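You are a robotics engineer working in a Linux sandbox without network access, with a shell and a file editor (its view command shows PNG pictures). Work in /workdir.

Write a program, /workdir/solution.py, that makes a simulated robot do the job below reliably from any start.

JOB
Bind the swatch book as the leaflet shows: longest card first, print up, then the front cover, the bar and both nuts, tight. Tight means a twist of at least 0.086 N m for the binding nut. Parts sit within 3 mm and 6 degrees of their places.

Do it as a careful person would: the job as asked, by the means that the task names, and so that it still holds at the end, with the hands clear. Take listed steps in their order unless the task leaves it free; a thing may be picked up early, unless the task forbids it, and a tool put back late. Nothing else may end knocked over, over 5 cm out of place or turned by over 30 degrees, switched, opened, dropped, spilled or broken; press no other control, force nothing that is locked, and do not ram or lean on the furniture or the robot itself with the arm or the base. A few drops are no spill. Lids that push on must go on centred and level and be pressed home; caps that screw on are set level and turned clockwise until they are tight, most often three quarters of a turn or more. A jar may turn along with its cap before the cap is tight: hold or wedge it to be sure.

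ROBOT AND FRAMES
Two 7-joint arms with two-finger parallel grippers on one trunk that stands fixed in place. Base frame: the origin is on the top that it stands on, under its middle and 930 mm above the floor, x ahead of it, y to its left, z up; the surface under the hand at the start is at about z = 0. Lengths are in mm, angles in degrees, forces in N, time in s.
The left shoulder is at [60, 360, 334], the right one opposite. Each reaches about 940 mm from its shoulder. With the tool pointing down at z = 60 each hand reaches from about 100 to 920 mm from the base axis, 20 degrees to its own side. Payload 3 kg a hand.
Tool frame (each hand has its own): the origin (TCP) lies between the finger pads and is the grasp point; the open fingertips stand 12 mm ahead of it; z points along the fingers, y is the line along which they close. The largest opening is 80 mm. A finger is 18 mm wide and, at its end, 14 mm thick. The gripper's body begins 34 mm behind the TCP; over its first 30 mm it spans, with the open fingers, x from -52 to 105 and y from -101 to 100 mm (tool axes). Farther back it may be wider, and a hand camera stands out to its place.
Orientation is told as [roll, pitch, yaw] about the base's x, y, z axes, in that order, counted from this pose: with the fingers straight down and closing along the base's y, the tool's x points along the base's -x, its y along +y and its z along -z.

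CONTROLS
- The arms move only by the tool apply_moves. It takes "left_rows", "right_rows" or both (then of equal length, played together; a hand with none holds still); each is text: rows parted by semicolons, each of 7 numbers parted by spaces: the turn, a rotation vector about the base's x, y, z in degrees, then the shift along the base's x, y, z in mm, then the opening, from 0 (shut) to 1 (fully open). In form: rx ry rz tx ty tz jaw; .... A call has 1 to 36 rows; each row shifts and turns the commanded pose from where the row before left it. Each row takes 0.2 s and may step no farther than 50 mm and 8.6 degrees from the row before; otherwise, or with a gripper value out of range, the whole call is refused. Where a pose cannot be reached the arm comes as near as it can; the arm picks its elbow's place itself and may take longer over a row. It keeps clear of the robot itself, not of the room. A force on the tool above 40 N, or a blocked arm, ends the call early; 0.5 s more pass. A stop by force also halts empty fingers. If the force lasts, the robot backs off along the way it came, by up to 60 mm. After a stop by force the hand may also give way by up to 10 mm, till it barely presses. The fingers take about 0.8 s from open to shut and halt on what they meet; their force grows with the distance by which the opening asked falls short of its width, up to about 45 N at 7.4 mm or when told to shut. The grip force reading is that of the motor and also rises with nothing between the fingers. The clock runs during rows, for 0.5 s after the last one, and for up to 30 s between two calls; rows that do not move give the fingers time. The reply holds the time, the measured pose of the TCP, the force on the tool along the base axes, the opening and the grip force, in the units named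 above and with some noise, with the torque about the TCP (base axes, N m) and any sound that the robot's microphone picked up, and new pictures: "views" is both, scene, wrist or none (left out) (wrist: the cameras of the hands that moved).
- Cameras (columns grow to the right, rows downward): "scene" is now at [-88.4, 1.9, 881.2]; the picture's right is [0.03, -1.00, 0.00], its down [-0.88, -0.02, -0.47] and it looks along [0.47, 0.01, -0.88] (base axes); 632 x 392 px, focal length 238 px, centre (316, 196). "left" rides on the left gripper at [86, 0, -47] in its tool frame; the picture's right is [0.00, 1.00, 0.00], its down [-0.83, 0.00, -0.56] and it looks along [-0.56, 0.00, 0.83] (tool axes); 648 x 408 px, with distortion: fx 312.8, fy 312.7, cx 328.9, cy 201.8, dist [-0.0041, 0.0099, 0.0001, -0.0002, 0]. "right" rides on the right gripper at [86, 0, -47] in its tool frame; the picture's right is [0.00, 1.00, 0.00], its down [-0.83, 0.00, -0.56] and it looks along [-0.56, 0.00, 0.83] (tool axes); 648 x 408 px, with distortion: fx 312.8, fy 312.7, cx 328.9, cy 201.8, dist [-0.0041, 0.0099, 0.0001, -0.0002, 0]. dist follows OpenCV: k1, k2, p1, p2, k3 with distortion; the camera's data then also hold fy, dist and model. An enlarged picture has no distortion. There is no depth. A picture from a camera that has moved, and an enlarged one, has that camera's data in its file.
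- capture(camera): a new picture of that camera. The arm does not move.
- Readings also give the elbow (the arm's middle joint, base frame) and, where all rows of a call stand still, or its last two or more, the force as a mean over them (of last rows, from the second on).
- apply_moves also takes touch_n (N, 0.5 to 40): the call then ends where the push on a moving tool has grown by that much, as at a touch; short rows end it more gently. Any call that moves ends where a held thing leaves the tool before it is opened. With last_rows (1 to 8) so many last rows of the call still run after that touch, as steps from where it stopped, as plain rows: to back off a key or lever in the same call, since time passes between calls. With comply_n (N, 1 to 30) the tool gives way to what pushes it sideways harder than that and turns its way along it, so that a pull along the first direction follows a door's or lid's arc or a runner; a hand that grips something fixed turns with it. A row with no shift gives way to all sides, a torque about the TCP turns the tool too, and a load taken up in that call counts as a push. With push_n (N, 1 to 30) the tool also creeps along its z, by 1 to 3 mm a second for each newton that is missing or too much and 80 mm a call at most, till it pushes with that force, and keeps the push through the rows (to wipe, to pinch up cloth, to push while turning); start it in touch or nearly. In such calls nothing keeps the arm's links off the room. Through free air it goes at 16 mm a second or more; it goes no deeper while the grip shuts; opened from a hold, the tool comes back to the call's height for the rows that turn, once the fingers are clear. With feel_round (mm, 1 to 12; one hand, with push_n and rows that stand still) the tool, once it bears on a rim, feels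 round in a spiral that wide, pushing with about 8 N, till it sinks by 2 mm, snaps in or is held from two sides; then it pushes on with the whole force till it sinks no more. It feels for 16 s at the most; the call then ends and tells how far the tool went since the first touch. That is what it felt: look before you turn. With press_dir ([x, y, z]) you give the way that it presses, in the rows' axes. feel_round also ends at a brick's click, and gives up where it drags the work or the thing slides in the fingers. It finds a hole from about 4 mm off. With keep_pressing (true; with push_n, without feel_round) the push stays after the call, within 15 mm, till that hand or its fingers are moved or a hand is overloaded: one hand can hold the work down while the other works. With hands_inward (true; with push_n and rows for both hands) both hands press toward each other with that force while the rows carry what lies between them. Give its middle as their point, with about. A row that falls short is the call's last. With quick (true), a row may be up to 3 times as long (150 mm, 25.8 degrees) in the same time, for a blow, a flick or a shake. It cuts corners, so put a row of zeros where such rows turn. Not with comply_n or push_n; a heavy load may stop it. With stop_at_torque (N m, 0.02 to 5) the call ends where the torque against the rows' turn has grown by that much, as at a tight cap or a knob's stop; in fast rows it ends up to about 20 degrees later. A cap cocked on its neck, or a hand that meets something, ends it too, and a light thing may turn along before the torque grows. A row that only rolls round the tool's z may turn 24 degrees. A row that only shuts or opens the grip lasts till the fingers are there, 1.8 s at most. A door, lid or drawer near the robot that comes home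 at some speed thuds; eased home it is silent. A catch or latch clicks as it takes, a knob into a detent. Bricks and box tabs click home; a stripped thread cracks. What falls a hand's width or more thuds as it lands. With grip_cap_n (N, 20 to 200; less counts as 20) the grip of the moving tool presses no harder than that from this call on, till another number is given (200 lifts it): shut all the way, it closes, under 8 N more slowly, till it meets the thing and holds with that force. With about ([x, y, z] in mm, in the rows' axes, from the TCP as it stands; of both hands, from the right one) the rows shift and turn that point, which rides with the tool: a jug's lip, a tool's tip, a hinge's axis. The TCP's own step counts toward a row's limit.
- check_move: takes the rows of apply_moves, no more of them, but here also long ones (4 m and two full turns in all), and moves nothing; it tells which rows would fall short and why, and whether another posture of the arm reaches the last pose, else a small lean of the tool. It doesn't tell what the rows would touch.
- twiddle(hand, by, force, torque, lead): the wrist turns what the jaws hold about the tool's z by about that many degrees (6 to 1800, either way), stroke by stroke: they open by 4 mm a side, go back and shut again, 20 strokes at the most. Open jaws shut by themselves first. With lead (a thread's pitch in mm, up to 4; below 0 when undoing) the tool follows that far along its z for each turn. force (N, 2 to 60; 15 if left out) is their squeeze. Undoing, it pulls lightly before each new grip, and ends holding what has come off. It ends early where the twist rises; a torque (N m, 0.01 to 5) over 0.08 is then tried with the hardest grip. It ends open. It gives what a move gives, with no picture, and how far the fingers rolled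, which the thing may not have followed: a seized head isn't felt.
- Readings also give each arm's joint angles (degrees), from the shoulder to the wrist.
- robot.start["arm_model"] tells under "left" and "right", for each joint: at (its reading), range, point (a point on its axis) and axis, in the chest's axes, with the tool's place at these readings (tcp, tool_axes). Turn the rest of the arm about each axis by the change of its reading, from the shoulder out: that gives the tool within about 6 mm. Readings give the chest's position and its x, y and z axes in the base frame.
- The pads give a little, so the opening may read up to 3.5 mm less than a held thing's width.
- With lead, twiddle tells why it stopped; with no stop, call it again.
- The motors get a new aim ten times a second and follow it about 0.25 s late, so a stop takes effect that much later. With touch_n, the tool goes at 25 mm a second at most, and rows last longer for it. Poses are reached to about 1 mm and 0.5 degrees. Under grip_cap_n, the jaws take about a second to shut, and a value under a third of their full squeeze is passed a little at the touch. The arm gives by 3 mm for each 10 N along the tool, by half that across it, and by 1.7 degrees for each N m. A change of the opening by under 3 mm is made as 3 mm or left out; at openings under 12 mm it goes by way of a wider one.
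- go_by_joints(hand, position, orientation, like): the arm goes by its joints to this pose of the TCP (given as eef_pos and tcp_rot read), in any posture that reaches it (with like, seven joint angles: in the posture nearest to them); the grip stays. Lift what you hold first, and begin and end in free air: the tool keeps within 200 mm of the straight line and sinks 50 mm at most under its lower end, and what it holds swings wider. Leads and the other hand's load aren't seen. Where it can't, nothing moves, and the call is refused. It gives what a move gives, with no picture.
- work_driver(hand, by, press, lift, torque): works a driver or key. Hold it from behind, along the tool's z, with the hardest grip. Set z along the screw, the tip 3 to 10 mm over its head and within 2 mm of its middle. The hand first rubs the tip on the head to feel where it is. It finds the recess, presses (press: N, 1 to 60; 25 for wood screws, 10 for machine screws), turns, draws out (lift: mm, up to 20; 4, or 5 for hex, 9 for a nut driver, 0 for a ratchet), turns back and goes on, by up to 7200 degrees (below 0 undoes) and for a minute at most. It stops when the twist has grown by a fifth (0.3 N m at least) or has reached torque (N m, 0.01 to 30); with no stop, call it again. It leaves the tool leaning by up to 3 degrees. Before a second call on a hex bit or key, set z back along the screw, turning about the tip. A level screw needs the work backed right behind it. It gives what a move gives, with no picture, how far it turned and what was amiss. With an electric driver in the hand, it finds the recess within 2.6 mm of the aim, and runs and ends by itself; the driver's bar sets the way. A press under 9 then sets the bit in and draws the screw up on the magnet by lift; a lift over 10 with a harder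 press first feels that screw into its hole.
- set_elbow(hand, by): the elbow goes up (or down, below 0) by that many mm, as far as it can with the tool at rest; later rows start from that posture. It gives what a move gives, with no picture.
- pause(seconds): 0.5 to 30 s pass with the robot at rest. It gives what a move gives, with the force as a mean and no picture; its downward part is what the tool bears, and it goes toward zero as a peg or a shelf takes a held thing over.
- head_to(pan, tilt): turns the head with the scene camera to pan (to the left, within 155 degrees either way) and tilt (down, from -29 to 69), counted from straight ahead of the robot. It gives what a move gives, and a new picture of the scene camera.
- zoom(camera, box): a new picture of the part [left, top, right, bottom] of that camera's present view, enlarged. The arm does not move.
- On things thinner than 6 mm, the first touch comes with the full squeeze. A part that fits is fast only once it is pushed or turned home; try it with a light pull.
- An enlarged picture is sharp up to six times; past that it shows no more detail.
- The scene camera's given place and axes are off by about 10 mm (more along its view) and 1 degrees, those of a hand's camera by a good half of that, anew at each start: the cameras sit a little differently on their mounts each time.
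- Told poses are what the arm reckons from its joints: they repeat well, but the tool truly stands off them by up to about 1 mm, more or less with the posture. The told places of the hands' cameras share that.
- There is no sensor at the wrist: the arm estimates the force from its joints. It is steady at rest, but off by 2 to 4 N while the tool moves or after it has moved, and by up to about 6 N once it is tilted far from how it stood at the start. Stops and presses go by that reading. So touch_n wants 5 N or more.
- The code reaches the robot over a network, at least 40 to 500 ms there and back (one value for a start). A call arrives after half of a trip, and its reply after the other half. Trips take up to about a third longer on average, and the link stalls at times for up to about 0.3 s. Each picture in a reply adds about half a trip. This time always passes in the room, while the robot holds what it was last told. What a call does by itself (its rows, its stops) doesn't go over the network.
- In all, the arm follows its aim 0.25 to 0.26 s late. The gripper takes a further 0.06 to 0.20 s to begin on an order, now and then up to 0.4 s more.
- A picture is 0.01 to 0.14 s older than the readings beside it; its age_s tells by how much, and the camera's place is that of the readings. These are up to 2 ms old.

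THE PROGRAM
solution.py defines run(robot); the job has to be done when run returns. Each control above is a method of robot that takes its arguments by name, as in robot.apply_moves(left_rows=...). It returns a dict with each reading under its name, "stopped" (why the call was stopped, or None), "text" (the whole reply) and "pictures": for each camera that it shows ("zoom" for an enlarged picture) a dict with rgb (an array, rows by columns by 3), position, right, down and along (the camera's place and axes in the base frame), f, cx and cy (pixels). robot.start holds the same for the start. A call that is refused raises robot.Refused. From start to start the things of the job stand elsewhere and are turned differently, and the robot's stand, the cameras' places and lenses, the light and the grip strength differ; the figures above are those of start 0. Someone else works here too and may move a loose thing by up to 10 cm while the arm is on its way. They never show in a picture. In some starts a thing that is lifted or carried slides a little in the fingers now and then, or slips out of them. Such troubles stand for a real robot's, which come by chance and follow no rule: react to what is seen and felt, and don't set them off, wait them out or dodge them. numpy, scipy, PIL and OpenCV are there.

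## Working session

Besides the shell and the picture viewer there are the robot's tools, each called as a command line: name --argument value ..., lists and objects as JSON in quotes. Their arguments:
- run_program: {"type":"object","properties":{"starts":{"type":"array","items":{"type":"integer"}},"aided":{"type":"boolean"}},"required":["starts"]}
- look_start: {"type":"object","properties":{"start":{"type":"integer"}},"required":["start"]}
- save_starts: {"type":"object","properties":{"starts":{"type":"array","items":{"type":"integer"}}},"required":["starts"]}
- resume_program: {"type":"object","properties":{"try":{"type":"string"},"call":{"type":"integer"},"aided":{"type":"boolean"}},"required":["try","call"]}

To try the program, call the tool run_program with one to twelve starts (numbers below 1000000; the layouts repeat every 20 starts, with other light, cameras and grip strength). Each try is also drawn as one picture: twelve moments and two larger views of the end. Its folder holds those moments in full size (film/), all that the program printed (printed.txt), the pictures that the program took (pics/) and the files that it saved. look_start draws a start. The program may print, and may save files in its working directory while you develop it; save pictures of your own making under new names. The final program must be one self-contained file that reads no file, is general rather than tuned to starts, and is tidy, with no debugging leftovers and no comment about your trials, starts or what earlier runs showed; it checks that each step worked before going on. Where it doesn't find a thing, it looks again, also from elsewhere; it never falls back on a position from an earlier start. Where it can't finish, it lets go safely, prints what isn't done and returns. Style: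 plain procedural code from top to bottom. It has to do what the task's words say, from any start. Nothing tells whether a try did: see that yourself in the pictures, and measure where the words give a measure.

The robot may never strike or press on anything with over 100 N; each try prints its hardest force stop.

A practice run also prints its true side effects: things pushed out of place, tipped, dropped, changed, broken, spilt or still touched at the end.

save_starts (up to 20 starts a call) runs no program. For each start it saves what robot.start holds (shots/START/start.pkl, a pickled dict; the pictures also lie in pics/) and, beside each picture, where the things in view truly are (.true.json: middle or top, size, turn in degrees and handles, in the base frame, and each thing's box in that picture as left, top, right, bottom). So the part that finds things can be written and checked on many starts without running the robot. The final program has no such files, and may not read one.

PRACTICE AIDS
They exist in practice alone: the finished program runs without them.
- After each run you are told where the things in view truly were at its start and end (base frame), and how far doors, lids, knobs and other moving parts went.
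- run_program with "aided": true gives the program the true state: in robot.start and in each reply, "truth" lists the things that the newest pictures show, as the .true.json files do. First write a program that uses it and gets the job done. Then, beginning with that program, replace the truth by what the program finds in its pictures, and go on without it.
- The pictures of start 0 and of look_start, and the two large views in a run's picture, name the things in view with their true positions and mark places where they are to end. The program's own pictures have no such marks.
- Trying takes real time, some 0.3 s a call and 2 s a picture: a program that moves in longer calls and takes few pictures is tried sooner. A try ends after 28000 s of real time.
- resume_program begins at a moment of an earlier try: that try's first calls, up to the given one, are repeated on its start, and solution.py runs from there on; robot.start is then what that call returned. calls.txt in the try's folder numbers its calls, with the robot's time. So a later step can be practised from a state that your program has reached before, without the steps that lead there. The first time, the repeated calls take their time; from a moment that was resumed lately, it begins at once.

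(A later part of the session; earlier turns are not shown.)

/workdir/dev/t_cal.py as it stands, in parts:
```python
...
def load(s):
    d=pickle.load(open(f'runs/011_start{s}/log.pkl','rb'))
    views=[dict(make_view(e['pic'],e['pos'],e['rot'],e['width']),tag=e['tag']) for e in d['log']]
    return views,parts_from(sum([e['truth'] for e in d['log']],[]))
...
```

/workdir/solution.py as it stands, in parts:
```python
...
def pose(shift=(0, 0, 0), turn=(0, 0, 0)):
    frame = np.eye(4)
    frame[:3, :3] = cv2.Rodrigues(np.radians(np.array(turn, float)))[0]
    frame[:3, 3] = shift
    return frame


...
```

```bash
cd /workdir; cp src/final_044.py solution.py; for f in runs/047_*/trace.txt; do echo == $f; awk '/DROP/{p=1} p' $f | grep -E "DROP|=====|TOWED|LAID|40 N" | cut -c1-110; done
```

```text
== runs/047_start192/trace.txt
DROP blue card still at 132
DROPPED T[319.0, 37.0, 24.0] -90.0 0 book [371.3 -94.8]
    lay_down LAID blue card [319.8  37.4  22.9] [ 0.  -0.   0.1] (1.3s)
    place =========== blue card True book [371.7 -94.7  15. ] [0.  0.  0.4] (4.3s)
DROP green card moving at 39
DROPPED T[341.0, -131.0, 19.0] -90.0 16 book [371.7 -94.7]
    lay_down LAID green card [ 340.9 -130.6   21.2] [16.   0.1  0.7] (1.3s)
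    tow TOWED green card [ 369.7 -130.7   21.4] [19.9  0.   1.4] (1.4s)
    tow TOWED green card [ 410.8 -129.1   20.3] [14.4  0.3 -1. ] (1.7s)
    lay_down LAID green card [ 434.3 -206.3   22.3] [-0.   0.   0.5] (1.5s)
    place =========== green card True book [371.8 -94.8  15. ] [0.  0.  0.4] (11.7s)
DROP white card still at 98
DROPPED T[431.0, 4.0, 21.0] -90.0 0 book [371.8 -94.8]
    lay_down LAID white card [430.2   3.9  21.5] [-0.  -0.   0.2] (1.4s)
    place =========== white card True book [371.8 -94.8  15. ] [0.  0.  0.4] (2.3s)
== runs/047_start193/trace.txt
DROP red card still at 73
DROPPED T[380.0, -66.0, 19.0] -91.0 15 book [372.3   5.1]
    lay_down LAID red card [383.7 -66.2  13.5] [-0.  -0.1 -1.2] (1.2s)
    tow TOWED red card [364.4 -62.6  13.9] [-0.   0.1 -9.3] (1.2s)
    place =========== red card True book [370.7   5.3  15. ] [ 0.   0.  -0.3] (5.1s)
DROP blue card still at 42
DROPPED T[333.0, 48.0, 16.0] -90.0 9 book [370.7   5.3]
    lay_down LAID blue card [334.6  48.1  14.3] [-0.  -0.  -0.3] (1.3s)
    tow TOWED blue card [291.8  68.6  13.6] [ 0.  -0.1  0.1] (1.4s)
    tow TOWED blue card [263.9  71.1  13.7] [ 0.  -0.  -0.1] (1.5s)
    lay_down LAID blue card [309.  195.9  21.6] [ 0.  -0.1 -0.2] (3.8s)
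    place =========== blue card True book [371.1   5.3  15. ] [ 0.   0.  -0.3] (15.8s)
DROP green card moving at 77
DROPPED T[336.0, -49.0, 15.0] -89.0 5 book [371.1   5.3]
    lay_down LAID green card [335.6 -49.   16.8] [ 4.7 -0.2  0.7] (1.4s)
    tow TOWED green card [276.  -55.7  14. ] [ 0.  -0.  -0.3] (1.5s)
#169 318.5 apply_m 22 {'push_n': 9.0} [346.6, -56.9, 26.5] [0.0, 0.0, 89.5] F [-3.2, -3.4, 2.2] w 0.0 stopped 
    tow TOWED green card [288.8 -57.8  14.1] [-0.  -0.   1.5] (1.5s)
#179 339.7 apply_m 19 {'push_n': 9.0} [341.0, -57.1, 26.5] [0.1, -0.1, 89.4] F [-1.5, -1.7, -2.4] w 1.9 stoppe
    tow TOWED green card [288.7 -58.1  13.9] [-0.   0.   1.5] (1.5s)
#189 362.6 apply_m 19 {'push_n': 9.0} [346.9, -56.3, 27.3] [0.0, -0.1, 89.6] F [1.1, -1.2, 1.1] w 0.0 stopped 
    tow TOWED green card [289.2 -58.5  14. ] [0.  0.  2.2] (1.2s)
    place =========== green card False book [371.1   5.3  15. ] [ 0.   0.  -0.3] (12.1s)
== runs/047_start194/trace.txt
DROP green card still at 43
DROPPED T[340.0, -39.0, 18.0] -90.0 13 book [372.1   4.3]
    lay_down LAID green card [339.9 -39.5  20.3] [13.5  0.2 -0.1] (1.2s)
    tow TOWED green card [412.4 -37.9  20.5] [ 0.  -0.1 -1.5] (1.4s)
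#99 184.5 apply_m 15 {'push_n': 9.0} [478.8, -54.1, 27.0] [-0.2, 0.0, -0.1] F [0.4, 0.7, -0.2] w 0.0 stopped i
    tow TOWED green card [420.8 -46.8  15.4] [ 0.   0.  -0.7] (1.7s)
    lay_down LAID green card [ 434.6 -108.1   22.4] [-0.  -0.1 -0.2] (1.6s)
    place =========== green card True book [370.9   3.3  15. ] [ 0.   0.  -0.1] (10.3s)
DROP white card moving at 58
DROPPED T[350.0, 50.0, 19.0] -91.0 16 book [370.9   3.3]
    lay_down LAID white card [349.6  49.6  22. ] [-19.9   0.3  -0.6] (1.3s)
    tow TOWED white card [294.2  59.6  14.3] [-0. -0.  2.] (1.3s)
#164 323.0 apply_m 12 {'push_n': 9.0} [231.7, 64.3, 26.3] [0.1, -0.2, 0.2] F [0.6, -0.6, 1.9] w 0.0 stopped in
    tow TOWED white card [281.   66.6  13.3] [-0.  -0.   2.1] (1.1s)
    tow TOWED white card [251.4  69.1  13.4] [-0.  -0.   2.2] (1.1s)
    lay_down LAID white card [309.1 194.3  21.4] [-0.  -0.   0.3] (3.2s)
    place =========== white card True book [370.9   3.3  15. ] [ 0.   0.  -0.1] (12.4s)
== runs/047_start195/trace.txt
DROP red card still at 83
DROPPED T[394.0, -179.0, 19.0] -90.0 6 book [372.2 -95.1]
    lay_down LAID red card [ 393.5 -178.7   21.2] [-4.9  3.  -0. ] (1.2s)
    lay_down LAID red card [ 434.5 -207.    21.9] [ 0.   0.  -0.6] (3.2s)
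    place =========== red card True book [372.5 -95.2  15. ] [ 0.   0.  -0.2] (5.6s)
DROP blue card still at 99
DROPPED T[325.0, 4.0, 24.0] -90.0 0 book [372.5 -95.2]
    lay_down LAID blue card [326.7   4.   23.1] [-0.   0.  -0.5] (1.3s)
    place =========== blue card True book [372.7 -95.6  15. ] [ 0.   0.  -0.2] (2.2s)
DROP green card still at 69
DROPPED T[334.0, -162.0, 18.0] -90.0 14 book [372.7 -95.6]
    lay_down LAID green card [ 333.2 -161.2   20.5] [-13.9   0.   -0.7] (1.5s)
    tow TOWED green card [ 346.2 -159.    14.3] [-0.  -0.  -2.3] (1.5s)
    place =========== green card False book [372.7 -95.6  15. ] [ 0.   0.  -0.2] (5.1s)
DROP white card moving at 112
DROPPED T[444.0, 11.0, 21.0] -91.0 0 book [372.7 -95.6]
    lay_down LAID white card [442.6   7.7  22. ] [ 0.  0. -6.] (1.3s)
    place =========== white card True book [372.7 -95.6  15. ] [ 0.   0.  -0.2] (2.3s)
== runs/047_start196/trace.txt
DROP blue card still at 93
DROPPED T[325.0, 47.0, 24.0] -90.0 0 book [371.4 -45.9]
    lay_down LAID blue card [326.1  46.6  22.7] [-0.   0.1  0.1] (1.5s)
    place =========== blue card True book [371.4 -45.9  15. ] [0.  0.  0.1] (2.3s)
DROP green card moving at 115
DROPPED T[328.0, -139.0, 23.0] -89.0 3 book [371.4 -45.9]
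    lay_down LAID green card [ 328.6 -141.8   21.9] [-0.   0.1  2. ] (1.3s)
    place =========== green card True book [371.7 -46.   15. ] [0.  0.  0.1] (2.6s)
DROP white card moving at 58
DROPPED T[359.0, 5.0, 15.0] -90.0 6 book [371.7 -46. ]
    lay_down LAID white card [359.7   4.9  14.9] [-5.7 -0.2  0.2] (1.4s)
#124 221.4 apply_m 21 {'push_n': 9.0} [299.0, 14.0, 26.4] [-0.1, -0.3, 0.2] F [0.4, 0.5, -0.2] w 0.0 stopped i
    tow TOWED white card [353.2  15.2  13.3] [ 0.  -0.   5.3] (1.4s)
#134 241.1 apply_m 20 {'push_n': 9.0} [298.9, 13.5, 26.2] [-0.2, -0.1, 0.5] F [1.9, -1.3, -2.8] w 0.0 stopped 
    tow TOWED white card [352.1  18.5  13.4] [ 0.  -0.   7.2] (1.4s)
    tow TOWED white card [351.8  19.2  13.8] [-0.   0.   6.8] (1.3s)
#155 286.5 apply_m 20 {'push_n': 9.0} [303.8, 13.0, 25.8] [-0.2, 0.2, 0.3] F [0.4, -1.7, -0.5] w 0.0 stopped i
    tow TOWED white card [351.8  19.   13.3] [ 0.  -0.   6.8] (1.5s)
    place =========== white card False book [371.7 -46.   15. ] [0.  0.  0.1] (12.0s)
DROP purple card moving at 19
DROPPED T[351.0, -21.0, 25.0] -88.0 28 book [371.7 -46. ]
    lay_down LAID purple card [350.8 -20.5  26.3] [-27.9   0.7   2. ] (1.3s)
    tow TOWED purple card [310.1   3.2  14.2] [-0.  -0.1  2.4] (1.1s)
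    tow TOWED purple card [268.2   3.8  15. ] [-0.  -0.   2.5] (1.1s)
    lay_down LAID purple card [292.   65.2  22.1] [ 0.   0.  -0.3] (2.7s)
    place =========== purple card True book [370.9 -46.   15. ] [0.  0.  0.1] (13.2s)
== runs/047_start197/trace.txt
DROP blue card moving at 77
DROPPED T[335.0, 1.0, 16.0] -90.0 9 book [372.4 -44.8]
    lay_down LAID blue card [335.    1.5  17.2] [-8.7 -0.2 -0.4] (1.3s)
#61 108.3 apply_m 15 {'push_n': 9.0} [250.0, 18.6, 26.6] [0.0, -0.2, 0.2] F [-0.3, -1.2, 0.8] w 0.0 stopped in
    tow TOWED blue card [314.5  16.5  14.2] [-0.  -0.  -0.3] (1.4s)
    tow TOWED blue card [287.   19.5  14.1] [ 0.   0.  -0.2] (1.4s)
    tow TOWED blue card [259.6  18.4  13.7] [ 0.  -0.1 -0.3] (1.4s)
    lay_down LAID blue card [310.3 144.5  21.9] [-0.  -0.  -0.2] (3.4s)
    place =========== blue card True book [372.4 -44.8  15. ] [ 0.   0.  -0.1] (13.5s)
DROP green card moving at 40
DROPPED T[340.0, -83.0, 19.0] -90.0 15 book [372.4 -44.8]
    lay_down LAID green card [339.5 -83.7  20.3] [14.8 -0.1 -0.2] (1.5s)
    tow TOWED green card [412.6 -80.6  20.8] [12.3  1.1 -4.7] (1.5s)
#155 281.0 apply_m 2 {'touch_n': 8.0} [423.2, -81.6, 25.6] [0.0, 21.3, -4.9] F [-0.1, -0.4, 0.0] w 59.6 stoppe
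    lay_down LAID green card [ 434.4 -156.6   22.5] [-0.   0.  -0.5] (1.6s)
    place =========== green card True book [372.4 -44.6  15. ] [ 0.   0.  -0.1] (8.0s)
== runs/047_start198/trace.txt
DROP red card still at 41
DROPPED T[332.0, 64.0, 16.0] -89.0 7 book [372.3 105.1]
    lay_down LAID red card [333.8  64.7  14.2] [0.  0.  0.8] (1.2s)
#47 91.9 apply_m 16 {'push_n': 9.0} [229.6, 42.8, 26.7] [-0.1, -0.5, 0.5] F [-1.6, -0.3, 0.2] w 0.0 stopped in
    tow TOWED red card [294.9  43.9  13.3] [-0.  -0.  -0.1] (1.2s)
    tow TOWED red card [267.7  42.2  13.4] [ 0.  -0.1 -0.1] (1.2s)
    lay_down LAID red card [434.8  -6.9  21.4] [-0.  -0.1 -0.5] (3.2s)
    place =========== red card True book [372.3 105.3  15. ] [0.  0.  0.1] (10.0s)
DROP blue card still at 48
DROPPED T[333.0, 153.0, 15.0] -90.0 6 book [372.3 105.3]
    lay_down LAID blue card [333.9 153.6  18.6] [-4.   2.   0.3] (1.5s)
    tow TOWED blue card [285.4 155.6  14.8] [-0.  -0.   0.4] (1.5s)
    lay_down LAID blue card [308.7 295.4  21.6] [ 0.  -0.   0.3] (3.7s)
    place =========== blue card True book [372.3 105.3  15. ] [0.  0.  0.1] (9.2s)
DROP green card moving at 77
DROPPED T[334.0, 37.0, 18.0] -90.0 14 book [372.3 105.3]
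    lay_down LAID green card [334.   37.6  18.9] [-12.5  -0.8   0.4] (1.5s)
    tow TOWED green card [284.6  41.3  13.7] [ 0.  -0.1 -4.1] (1.4s)
#178 350.9 apply_m 22 {'push_n': 9.0} [335.7, 37.6, 26.7] [-0.1, -0.1, 90.4] F [-0.8, 0.0, -0.3] w 0.0 stopped
    tow TOWED green card [284.5  41.4  13.9] [-0.  -0.1 -4. ] (1.5s)
    tow TOWED green card [388.1  42.2  14.5] [-0.   0.  -0.6] (1.4s)
#199 406.3 apply_m 20 {'push_n': 9.0} [503.6, 41.9, 26.7] [-0.1, 0.0, -0.4] F [-1.9, 0.1, 0.1] w 0.0 stopped i
    tow TOWED green card [445.7  42.7  14. ] [-0.  -0.  -0.1] (1.2s)
    lay_down LAID green card [435.1  -6.6  22.3] [-0.  -0.1 -0. ] (1.4s)
    place =========== green card True book [372.3 105.3  15. ] [0.  0.  0.1] (14.6s)
== runs/047_start199/trace.txt
DROP red card still at 28
DROPPED T[330.0, -23.0, 16.0] -91.0 3 book [371.8   5.2]
    lay_down LAID red card [331.3 -23.1  15.2] [ 0.   0.  -0.9] (1.2s)
    lay_down LAID red card [ 432.1 -107.2   21.7] [-0.   0.  -0.9] (3.3s)
    place =========== red card True book [372.2   5.6  15. ] [ 0.  0. -0.] (15.0s)
DROP blue card moving at 115
DROPPED T[331.0, 82.0, 20.0] -90.0 18 book [372.2   5.6]
    lay_down LAID blue card [330.7  81.7  21.7] [20.   0.1  0.1] (1.4s)
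    tow TOWED blue card [283.2  67.6  14.3] [ 0.  -0.  -0.8] (1.5s)
    tow TOWED blue card [250.5  68.3  20. ] [14.4 -0.  -0.9] (1.3s)
    lay_down LAID blue card [309.9 195.3  22.2] [-0.  -0.   0.3] (3.3s)
    place =========== blue card True book [372.3   5.4  15. ] [ 0.  0. -0.] (12.0s)
== runs/047_start200/trace.txt
DROP orange card still at 114
DROPPED T[407.0, -109.0, 19.0] -89.0 6 book [371.6   4.4]
    lay_down LAID orange card [ 407.8 -108.9   18.8] [0.2 6.1 0.8] (1.2s)
    place =========== orange card True book [371.6   4.4  15. ] [0.  0.  0.2] (2.2s)
    lay_down LAID yellow card [450.3 117.2  21.5] [ 0.  -0.   0.2] (1.1s)
DROP yellow card still at 56
DROPPED T[381.0, 61.0, 14.0] -90.0 5 book [371.6   4.4]
    lay_down LAID yellow card [381.7  61.9  14. ] [-0.  -0.   0.3] (1.0s)
#170 339.5 apply_m 17 {'push_n': 9.0} [428.6, 66.0, 26.5] [-0.3, -0.1, -89.9] F [-0.2, 0.0, -0.2] w 0.0 stoppe
    tow TOWED yellow card [393.1  66.9  13.4] [ 0.  -0.  -0.2] (1.0s)
    tow TOWED yellow card [438.   68.9  13.4] [-0.  -0.  -0.6] (1.1s)
    tow TOWED yellow card [466.9  69.2  13.4] [ 0.  -0.  -0.6] (1.1s)
    place =========== yellow card True book [371.6   4.4  15. ] [0.  0.  0.2] (12.5s)
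== runs/047_start201/trace.txt
DROP yellow card still at 86
DROPPED T[420.0, 43.0, 18.0] -89.0 15 book [372.9 -45. ]
    lay_down LAID yellow card [419.3  42.6  21.3] [19.9  0.   1.5] (1.2s)
#153 278.0 apply_m 13 {'push_n': 9.0} [472.2, 18.9, 26.6] [0.1, 0.2, 0.0] F [-2.2, 0.7, 2.4] w 0.0 stopped in 
    tow TOWED yellow card [435.1  26.3  13.5] [-0.  -0.   1.7] (1.2s)
    lay_down LAID yellow card [449.8  44.6  19.2] [15.3  0.2 -1.3] (1.2s)
    tow TOWED yellow card [486.7  26.5  13.5] [-0.  -0.   0.4] (1.0s)
    lay_down LAID yellow card [449.7  67.4  21.6] [ 0.  -0.   0.1] (1.0s)
    place =========== yellow card True book [372.9 -45.   15. ] [0.  0.  0.1] (11.4s)
== runs/047_start202/trace.txt
DROP blue card still at 56
DROPPED T[332.0, 61.0, 15.0] -90.0 5 book [373.2   5.3]
    lay_down LAID blue card [334.4  61.4  14.3] [-0.  -0.   0.2] (1.3s)
    tow TOWED blue card [289.   70.3  14.7] [0.  0.  0.2] (1.4s)
    tow TOWED blue card [260.1  70.   14.4] [ 0.  -0.1  0.5] (1.4s)
    lay_down LAID blue card [308.9 196.1  22.1] [ 0.  -0.1  0.8] (3.4s)
    place =========== blue card True book [373.2   5.3  15. ] [0.  0.  0.1] (12.5s)
DROP green card still at 48
DROPPED T[340.0, -43.0, 16.0] -90.0 8 book [373.2   5.3]
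    lay_down LAID green card [339.8 -43.   19.4] [ 8.2  0.5 -0. ] (1.5s)
    tow TOWED green card [279.2 -55.3  14.4] [ 0.  -0.  -0.1] (1.4s)
#142 306.7 apply_m 22 {'push_n': 9.0} [434.5, -58.8, 26.7] [0.0, 0.0, 89.5] F [-0.8, -0.5, 2.3] w 0.0 stopped 
    tow TOWED green card [368.9 -57.1  14.2] [-0.  -0.  -0.8] (1.6s)
    tow TOWED green card [357.4 -62.3  14.3] [ 0.  -0.  -6.7] (1.5s)
#163 359.7 apply_m 20 {'push_n': 9.0} [307.2, -57.0, 27.1] [-0.1, 0.2, 0.2] F [0.0, -0.6, -0.1] w 0.0 stopped 
    tow TOWED green card [357.4 -62.4  14.2] [-0.  -0.1 -6.6] (1.5s)
    lay_down LAID green card [ 436.8 -106.8   22.7] [-0.   0.   0.2] (3.4s)
    place =========== green card True book [373.2   4.7  15. ] [0.  0.  0.1] (17.0s)
== runs/047_start203/trace.txt
DROP white card still at 44
DROPPED T[351.0, 49.0, 19.0] -90.0 17 book [371.5   5.1]
    lay_down LAID white card [350.1  50.1  21.4] [-20.   -0.1  -0.3] (1.4s)
    tow TOWED white card [282.8  54.2  14.4] [-0.   0.  -0.7] (1.4s)
#120 223.2 apply_m 12 {'push_n': 9.0} [213.1, 68.1, 26.6] [-0.2, -0.1, 0.7] F [-0.8, -0.2, 8.3] w 0.0 stopped 
    tow TOWED white card [264.8  66.6  13.1] [ 0.  -0.   0.1] (1.4s)
    lay_down LAID white card [309.2 194.7  21.4] [ 0.  -0.   0.4] (3.3s)
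    place =========== white card True book [371.8   4.8  15. ] [0.  0.  0.1] (11.6s)
DROP purple card still at 46
DROPPED T[346.0, 51.0, 21.0] -90.0 20 book [371.8   4.8]
    lay_down LAID purple card [346.3  51.3  21.9] [-20.   -0.1  -0.1] (1.3s)
    tow TOWED purple card [329.   60.   14.4] [-0.   0.   0.1] (1.1s)
    tow TOWED purple card [283.4  74.   13.9] [-0.   0.  -0.1] (1.1s)
    tow TOWED purple card [256.2  75.8  14. ] [-0.   0.  -0.2] (1.1s)
    lay_down LAID purple card [294.9 116.9  22. ] [ 0.  0. -0.] (2.9s)
    place =========== purple card True book [371.8   4.5  15. ] [0.  0.  0.1] (13.8s)
```

```bash
cd /workdir; md5sum solution.py src/final_044.py; python3 - <<'E'
import pickle,glob,numpy as np
np.set_printoptions(precision=1,suppress=True,linewidth=200)
for f in sorted(glob.glob('runs/047_*/log.pkl')):
    d=pickle.load(open(f,'rb')); B=d['world']['back'].pose[:3,3]
    for n,(name,k,o) in enumerate(d['log'],1):
        if o.get('stopped') and '40' in o['stopped'] :
            prev=d['log'][n-2][2]
            print(f[9:17],n,{a:b for a,b in k.items() if 'rows' not in a},'from',np.array(prev['right_eef_pos'])-B*(1,1,0),'to',np.array(o['right_eef_pos'])-B*(1,1,0),'yaw',o['right_tcp_rot'][2],'|',o['stopped'][:230])
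E
```

```text
715173abf2a52067934dd39c7abe6d96  solution.py
715173abf2a52067934dd39c7abe6d96  src/final_044.py
start193 169 {'push_n': 9.0} from [-43.  -60.2  28.2] to [-24.5 -62.2  26.5] yaw 89.5 | stopped in row 10 (right hand): the force on the tool passed its limit at 40 N (the readings are from after the stop); the commanded pose is now the measured one
start193 179 {'push_n': 9.0} from [-29.8 -62.3  27.8] to [-30.1 -62.4  26.5] yaw 89.4 | stopped in row 2 (right hand): the force on the tool passed its limit at 40 N (the readings are from after the stop); the commanded pose is now the measured one
start193 189 {'push_n': 9.0} from [-30.7 -62.1  27.4] to [-24.2 -61.6  27.3] yaw 89.6 | stopped in row 8 (right hand): the force on the tool passed its limit at 40 N (the readings are from after the stop); the commanded pose is now the measured one
start194 99 {'push_n': 9.0} from [ 94.2 -42.9  36.2] to [107.9 -57.4  27. ] yaw -0.1 | stopped in row 10 (right hand): the force on the tool passed its limit at 40 N (the readings are from after the stop); the commanded pose is now the measured one
start194 164 {'push_n': 9.0} from [-123.1   54.5   29.2] to [-139.2   61.    26.3] yaw 0.2 | stopped in row 10 (right hand): the force on the tool passed its limit at 40 N (the readings are from after the stop); the commanded pose is now the measured one
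start196 124 {'push_n': 9.0} from [-58.7  50.3  29.8] to [-71.9  60.   26.4] yaw 0.2 | stopped in row 10 (right hand): the force on the tool passed its limit at 40 N (the readings are from after the stop); the commanded pose is now the measured one
start196 134 {'push_n': 9.0} from [-64.5  56.8  26.6] to [-72.   59.5  26.2] yaw 0.5 | stopped in row 8 (right hand): the force on the tool passed its limit at 40 N (the readings are from after the stop); the commanded pose is now the measured one
start196 155 {'push_n': 9.0} from [-65.7  59.1  26.5] to [-67.1  59.   25.8] yaw 0.3 | stopped in row 8 (right hand): the force on the tool passed its limit at 40 N (the readings are from after the stop); the commanded pose is now the measured one
start197 61 {'push_n': 9.0} from [-94.8  46.5  33.2] to [-122.4   63.2   26.6] yaw 0.2 | stopped in row 13 (right hand): the force on the tool passed its limit at 40 N (the readings are from after the stop); the commanded pose is now the measured one
start197 155 {'touch_n': 8.0} from [ 49.7 -36.6  90.3] to [ 50.8 -37.   25.6] yaw -4.9 | stopped in row 2 (right hand): the force on the tool passed its limit at 40 N (the readings are from after the stop); the commanded pose is now the measured one
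start198 47 {'push_n': 9.0} from [-102.4  -41.1   32.2] to [-142.7  -62.5   26.7] yaw 0.5 | stopped in row 16 (right hand): the force on the tool passed its limit at 40 N (the readings are from after the stop); the commanded pose is now the measured one
start198 178 {'push_n': 9.0} from [-36.6 -67.9  27.3] to [-36.6 -67.7  26.7] yaw 90.4 | stopped in row 2 (right hand): the force on the tool passed its limit at 40 N (the readings are from after the stop); the commanded pose is now the measured one
start198 199 {'push_n': 9.0} from [ 66.9 -63.2  27.9] to [131.3 -63.4  26.7] yaw -0.4 | stopped in row 18 (right hand): the force on the tool passed its limit at 40 N (the readings are from after the stop); the commanded pose is now the measured one
start200 170 {'push_n': 9.0} from [41.2 57.  29. ] to [57.  61.6 26.5] yaw -89.9 | stopped in row 9 (right hand): the force on the tool passed its limit at 40 N (the readings are from after the stop); the commanded pose is now the measured one
start201 153 {'push_n': 9.0} from [79.6 88.5 37.3] to [99.3 63.9 26.6] yaw 0.0 | stopped in row 12 (right hand): the force on the tool passed its limit at 40 N (the readings are from after the stop); the commanded pose is now the measured one
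start202 142 {'push_n': 9.0} from [-43.1 -59.9  29. ] to [ 61.3 -63.5  26.7] yaw 89.5 | stopped in row 22 (right hand): the force on the tool passed its limit at 40 N (the readings are from after the stop); the commanded pose is now the measured one
start202 163 {'push_n': 9.0} from [-66.5 -61.2  28.2] to [-66.  -61.7  27.1] yaw 0.2 | stopped in row 7 (right hand): the force on the tool passed its limit at 40 N (the readings are from after the stop); the commanded pose is now the measured one
start203 120 {'push_n': 9.0} from [-137.4   50.2   29.3] to [-158.7   63.6   26.6] yaw 0.7 | stopped in row 12 (right hand): the force on the tool passed its limit at 40 N (the readings are from after the stop); the commanded pose is now the measured one
```

```bash
cd /workdir; awk '/DROP white/{p=1} /DROP purple/{p=0} p' runs/047_start196/trace.txt | cut -c1-170 | head -60
```

```text
DROP white card moving at 58
#112 197.8 apply_m 7  [381.1, -45.7, 85.7] [-0.2, 0.2, 0.5] F [0.7, -0.5, -1.7] w 56.4  
#113 200.3 apply_m 1 {'views': 'wrist'} [381.1, -45.4, 85.6] [-0.2, 0.2, 0.5] F [0.7, -0.5, -1.6] w 28.3  
DROPPED T[359.0, 5.0, 15.0] -90.0 6 book [371.7 -46. ]
#114 202.2 apply_m 1 {'views': 'wrist'} [381.1, -45.4, 85.5] [-0.2, 0.2, 0.6] F [0.6, -0.5, -1.6] w 0.0  
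    measure_held None (0.0s)
#115 203.7 apply_m 1  [380.9, -45.9, 85.3] [-0.2, 0.2, 0.6] F [0.5, -0.5, -1.4] w 59.5  
#116 204.9 apply_m 3  [382.1, -46.2, 118.4] [-0.2, 0.0, 0.0] F [1.9, -1.8, -1.7] w 59.5  
#117 206.0 apply_m 1 {'views': 'wrist'} [382.1, -46.1, 118.3] [-0.2, 0.0, 0.0] F [1.9, -1.8, -1.7] w 59.5  
    track green card [340.  -46.6  23.2] [ 0.  -0.3  0.3] T[340.0, -46.0, 23.0] -90.0 0 (0.1s)
    follow_board [371.7 -46.   15. ] [0.  0.  0.1] (0.1s)
#118 207.6 apply_m 4  [345.1, -46.0, 150.3] [0.3, 14.8, -0.2] F [1.8, -2.3, -1.2] w 59.5  
#119 208.4 apply_m 1 {'views': 'wrist'} [345.3, -46.3, 150.0] [0.3, 14.9, -0.3] F [1.8, -2.3, -0.8] w 59.5  
    hunt white card [359.7   4.9  14.9] [-5.7 -0.2  0.2] T[359.0, 5.0, 15.0] -90.0 6 (1.2s)
    lay_down LAID white card [359.7   4.9  14.9] [-5.7 -0.2  0.2] (1.4s)
    choose_grip [30.  -0.8  7.6] [ 6.1 19.9  2.1] cost 13.85 (0.1s)
#120 211.6 apply_m 6  [416.2, 5.3, 87.1] [-0.1, 20.0, 0.2] F [1.2, -2.1, 0.4] w 59.5  
#121 212.4 apply_m 1 {'views': 'wrist'} [416.0, 5.1, 87.0] [-0.1, 19.9, 0.2] F [1.2, -2.1, 0.2] w 59.5  
    track white card [359.2   4.8  15.3] [-5.7 -0.2  0.3] T[359.0, 5.0, 15.0] -90.0 6 (0.1s)
    choose_grip [30.  -0.8  7.6] [ 6.1 19.9  2.1] cost 13.64 (0.1s)
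#122 215.9 apply_m 5  [312.4, 4.1, 91.7] [0.1, 0.0, 0.1] F [1.1, -1.2, -0.5] w 15.7  
#123 218.9 apply_m 2 {'touch_n': 8.0} [312.2, 4.3, 29.8] [0.0, 0.0, 0.1] F [0.6, -0.7, 0.0] w 0.0  
#124 221.4 apply_m 21 {'push_n': 9.0} [299.0, 14.0, 26.4] [-0.1, -0.3, 0.2] F [0.4, 0.5, -0.2] w 0.0 stopped in row 10 (right hand): the force on the tool passed its limi
#125 224.6 apply_m 2 {'touch_n': 8.0} [299.5, 13.8, 90.6] [-0.1, -0.4, 0.2] F [2.4, 0.1, -2.3] w 0.0  
#126 226.4 apply_m 5  [381.6, -46.3, 119.5] [0.1, 0.1, -0.2] F [-0.8, 0.9, -1.1] w 59.8  
#127 227.2 apply_m 1 {'views': 'wrist'} [381.4, -46.1, 119.3] [0.0, -0.1, -0.3] F [-0.7, 0.8, -1.1] w 59.8  
    track green card [340.  -46.6  23.4] [-0.  -0.2  0.3] T[340.0, -46.0, 23.0] -90.0 0 (0.0s)
    follow_board [371.7 -46.   15. ] [0.  0.  0.1] (0.1s)
#128 228.8 apply_m 4  [346.1, 14.1, 149.4] [0.2, 15.1, 0.0] F [0.5, -2.7, -1.8] w 59.8  
#129 229.6 apply_m 1 {'views': 'wrist'} [346.3, 14.4, 149.6] [0.3, 15.1, 0.0] F [0.6, -2.3, -1.7] w 59.8  
    hunt white card [353.2  15.2  13.3] [ 0.  -0.   5.3] T[353.0, 16.0, 13.0] -85.0 0 (1.2s)
    tow TOWED white card [353.2  15.2  13.3] [ 0.  -0.   5.3] (1.4s)
    choose_grip [30.  0. 10.] [-0. 20. -0.] cost 13.88 (0.1s)
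#130 232.6 apply_m 5  [410.2, 20.2, 87.0] [0.2, 20.0, 5.5] F [2.1, -1.2, -2.4] w 59.8  
#131 233.5 apply_m 1 {'views': 'wrist'} [409.9, 20.0, 87.0] [0.1, 20.0, 5.4] F [2.0, -1.2, -2.3] w 59.8  
    track white card [353.1  15.4  13.1] [-0.  -0.1  5.2] T[353.0, 16.0, 13.0] -85.0 0 (0.1s)
    choose_grip [30. -0. 10.] [ 0. 20.  0.] cost 14.13 (0.1s)
#132 235.8 apply_m 3  [306.4, 11.7, 89.5] [0.2, -0.1, -0.2] F [1.3, 0.4, -1.3] w 34.8  
#133 238.9 apply_m 2 {'touch_n': 8.0} [306.4, 10.8, 26.6] [-0.3, 0.0, 0.6] F [0.5, -1.5, 0.2] w 0.0  
#134 241.1 apply_m 20 {'push_n': 9.0} [298.9, 13.5, 26.2] [-0.2, -0.1, 0.5] F [1.9, -1.3, -2.8] w 0.0 stopped in row 8 (right hand): the force on the tool passed its limi
#135 244.3 apply_m 2 {'touch_n': 8.0} [298.7, 13.1, 89.9] [-0.2, -0.2, 0.5] F [1.5, -2.9, -1.8] w 0.0  
#136 246.2 apply_m 5  [382.7, -46.4, 118.3] [0.0, 0.1, 0.0] F [0.2, -0.9, -0.9] w 60.1  
#137 247.0 apply_m 1 {'views': 'wrist'} [382.4, -46.1, 118.3] [0.0, 0.0, 0.0] F [0.0, -0.9, -0.9] w 60.1  
    track green card [340.  -46.6  23.3] [-0.  -0.2  0.3] T[340.0, -45.0, 23.0] -90.0 0 (0.0s)
    follow_board [371.7 -46.   15. ] [0.  0.  0.1] (0.1s)
#138 248.7 apply_m 4  [345.0, 18.3, 150.6] [-0.2, 15.1, -0.2] F [1.1, -2.9, -0.7] w 60.1  
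#139 249.7 apply_m 1 {'views': 'wrist'} [345.4, 18.0, 150.6] [-0.1, 15.1, -0.2] F [1.2, -2.9, -0.7] w 60.1  
    hunt white card [352.1  18.5  13.4] [ 0.  -0.   7.2] T[352.0, 19.0, 13.0] -83.0 0 (1.2s)
    tow TOWED white card [352.1  18.5  13.4] [ 0.  -0.   7.2] (1.4s)
    choose_grip [18.  0. 10.] [-0. 20. -0.] cost 11.78 (0.1s)
#140 252.7 apply_m 5  [397.3, 23.7, 87.5] [0.3, 20.1, 7.4] F [1.6, -2.2, -1.2] w 60.1  
#141 253.5 apply_m 1 {'views': 'wrist'} [397.0, 23.6, 87.2] [0.3, 20.0, 7.4] F [1.4, -2.2, -1.7] w 60.1  
    track white card [352.3  18.4  13.4] [ 0.  -0.1  7.2] T[352.0, 19.0, 13.0] -83.0 0 (0.1s)
    choose_grip [18.  0. 10.] [-0. 20. -0.] cost 11.69 (0.1s)
#142 255.9 apply_m 3  [305.6, 12.8, 89.0] [0.0, -0.1, 0.1] F [2.2, -0.1, -1.3] w 30.9  
#143 259.0 apply_m 2 {'touch_n': 8.0} [305.9, 12.5, 27.6] [0.1, -0.1, 0.1] F [0.6, -1.6, 0.3] w 0.0  
#144 263.6 apply_m 20 {'push_n': 9.0} [218.1, 16.0, 23.0] [-0.1, -0.3, 0.1] F [10.9, -5.6, 10.1] w 0.0  
#145 266.8 apply_m 2 {'touch_n': 8.0} [214.8, 16.3, 83.4] [0.0, -0.2, 0.1] F [0.9, -1.5, -0.4] w 0.0  
#146 267.6 apply_m 1 {'touch_n': 8.0} [217.7, 16.1, 87.4] [0.0, -0.2, 0.1] F [0.4, -1.3, 0.2] w 0.0  
#147 269.8 apply_m 7  [381.7, -47.0, 118.8] [-0.2, 0.2, 0.2] F [0.3, 0.9, -1.1] w 59.8  
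```

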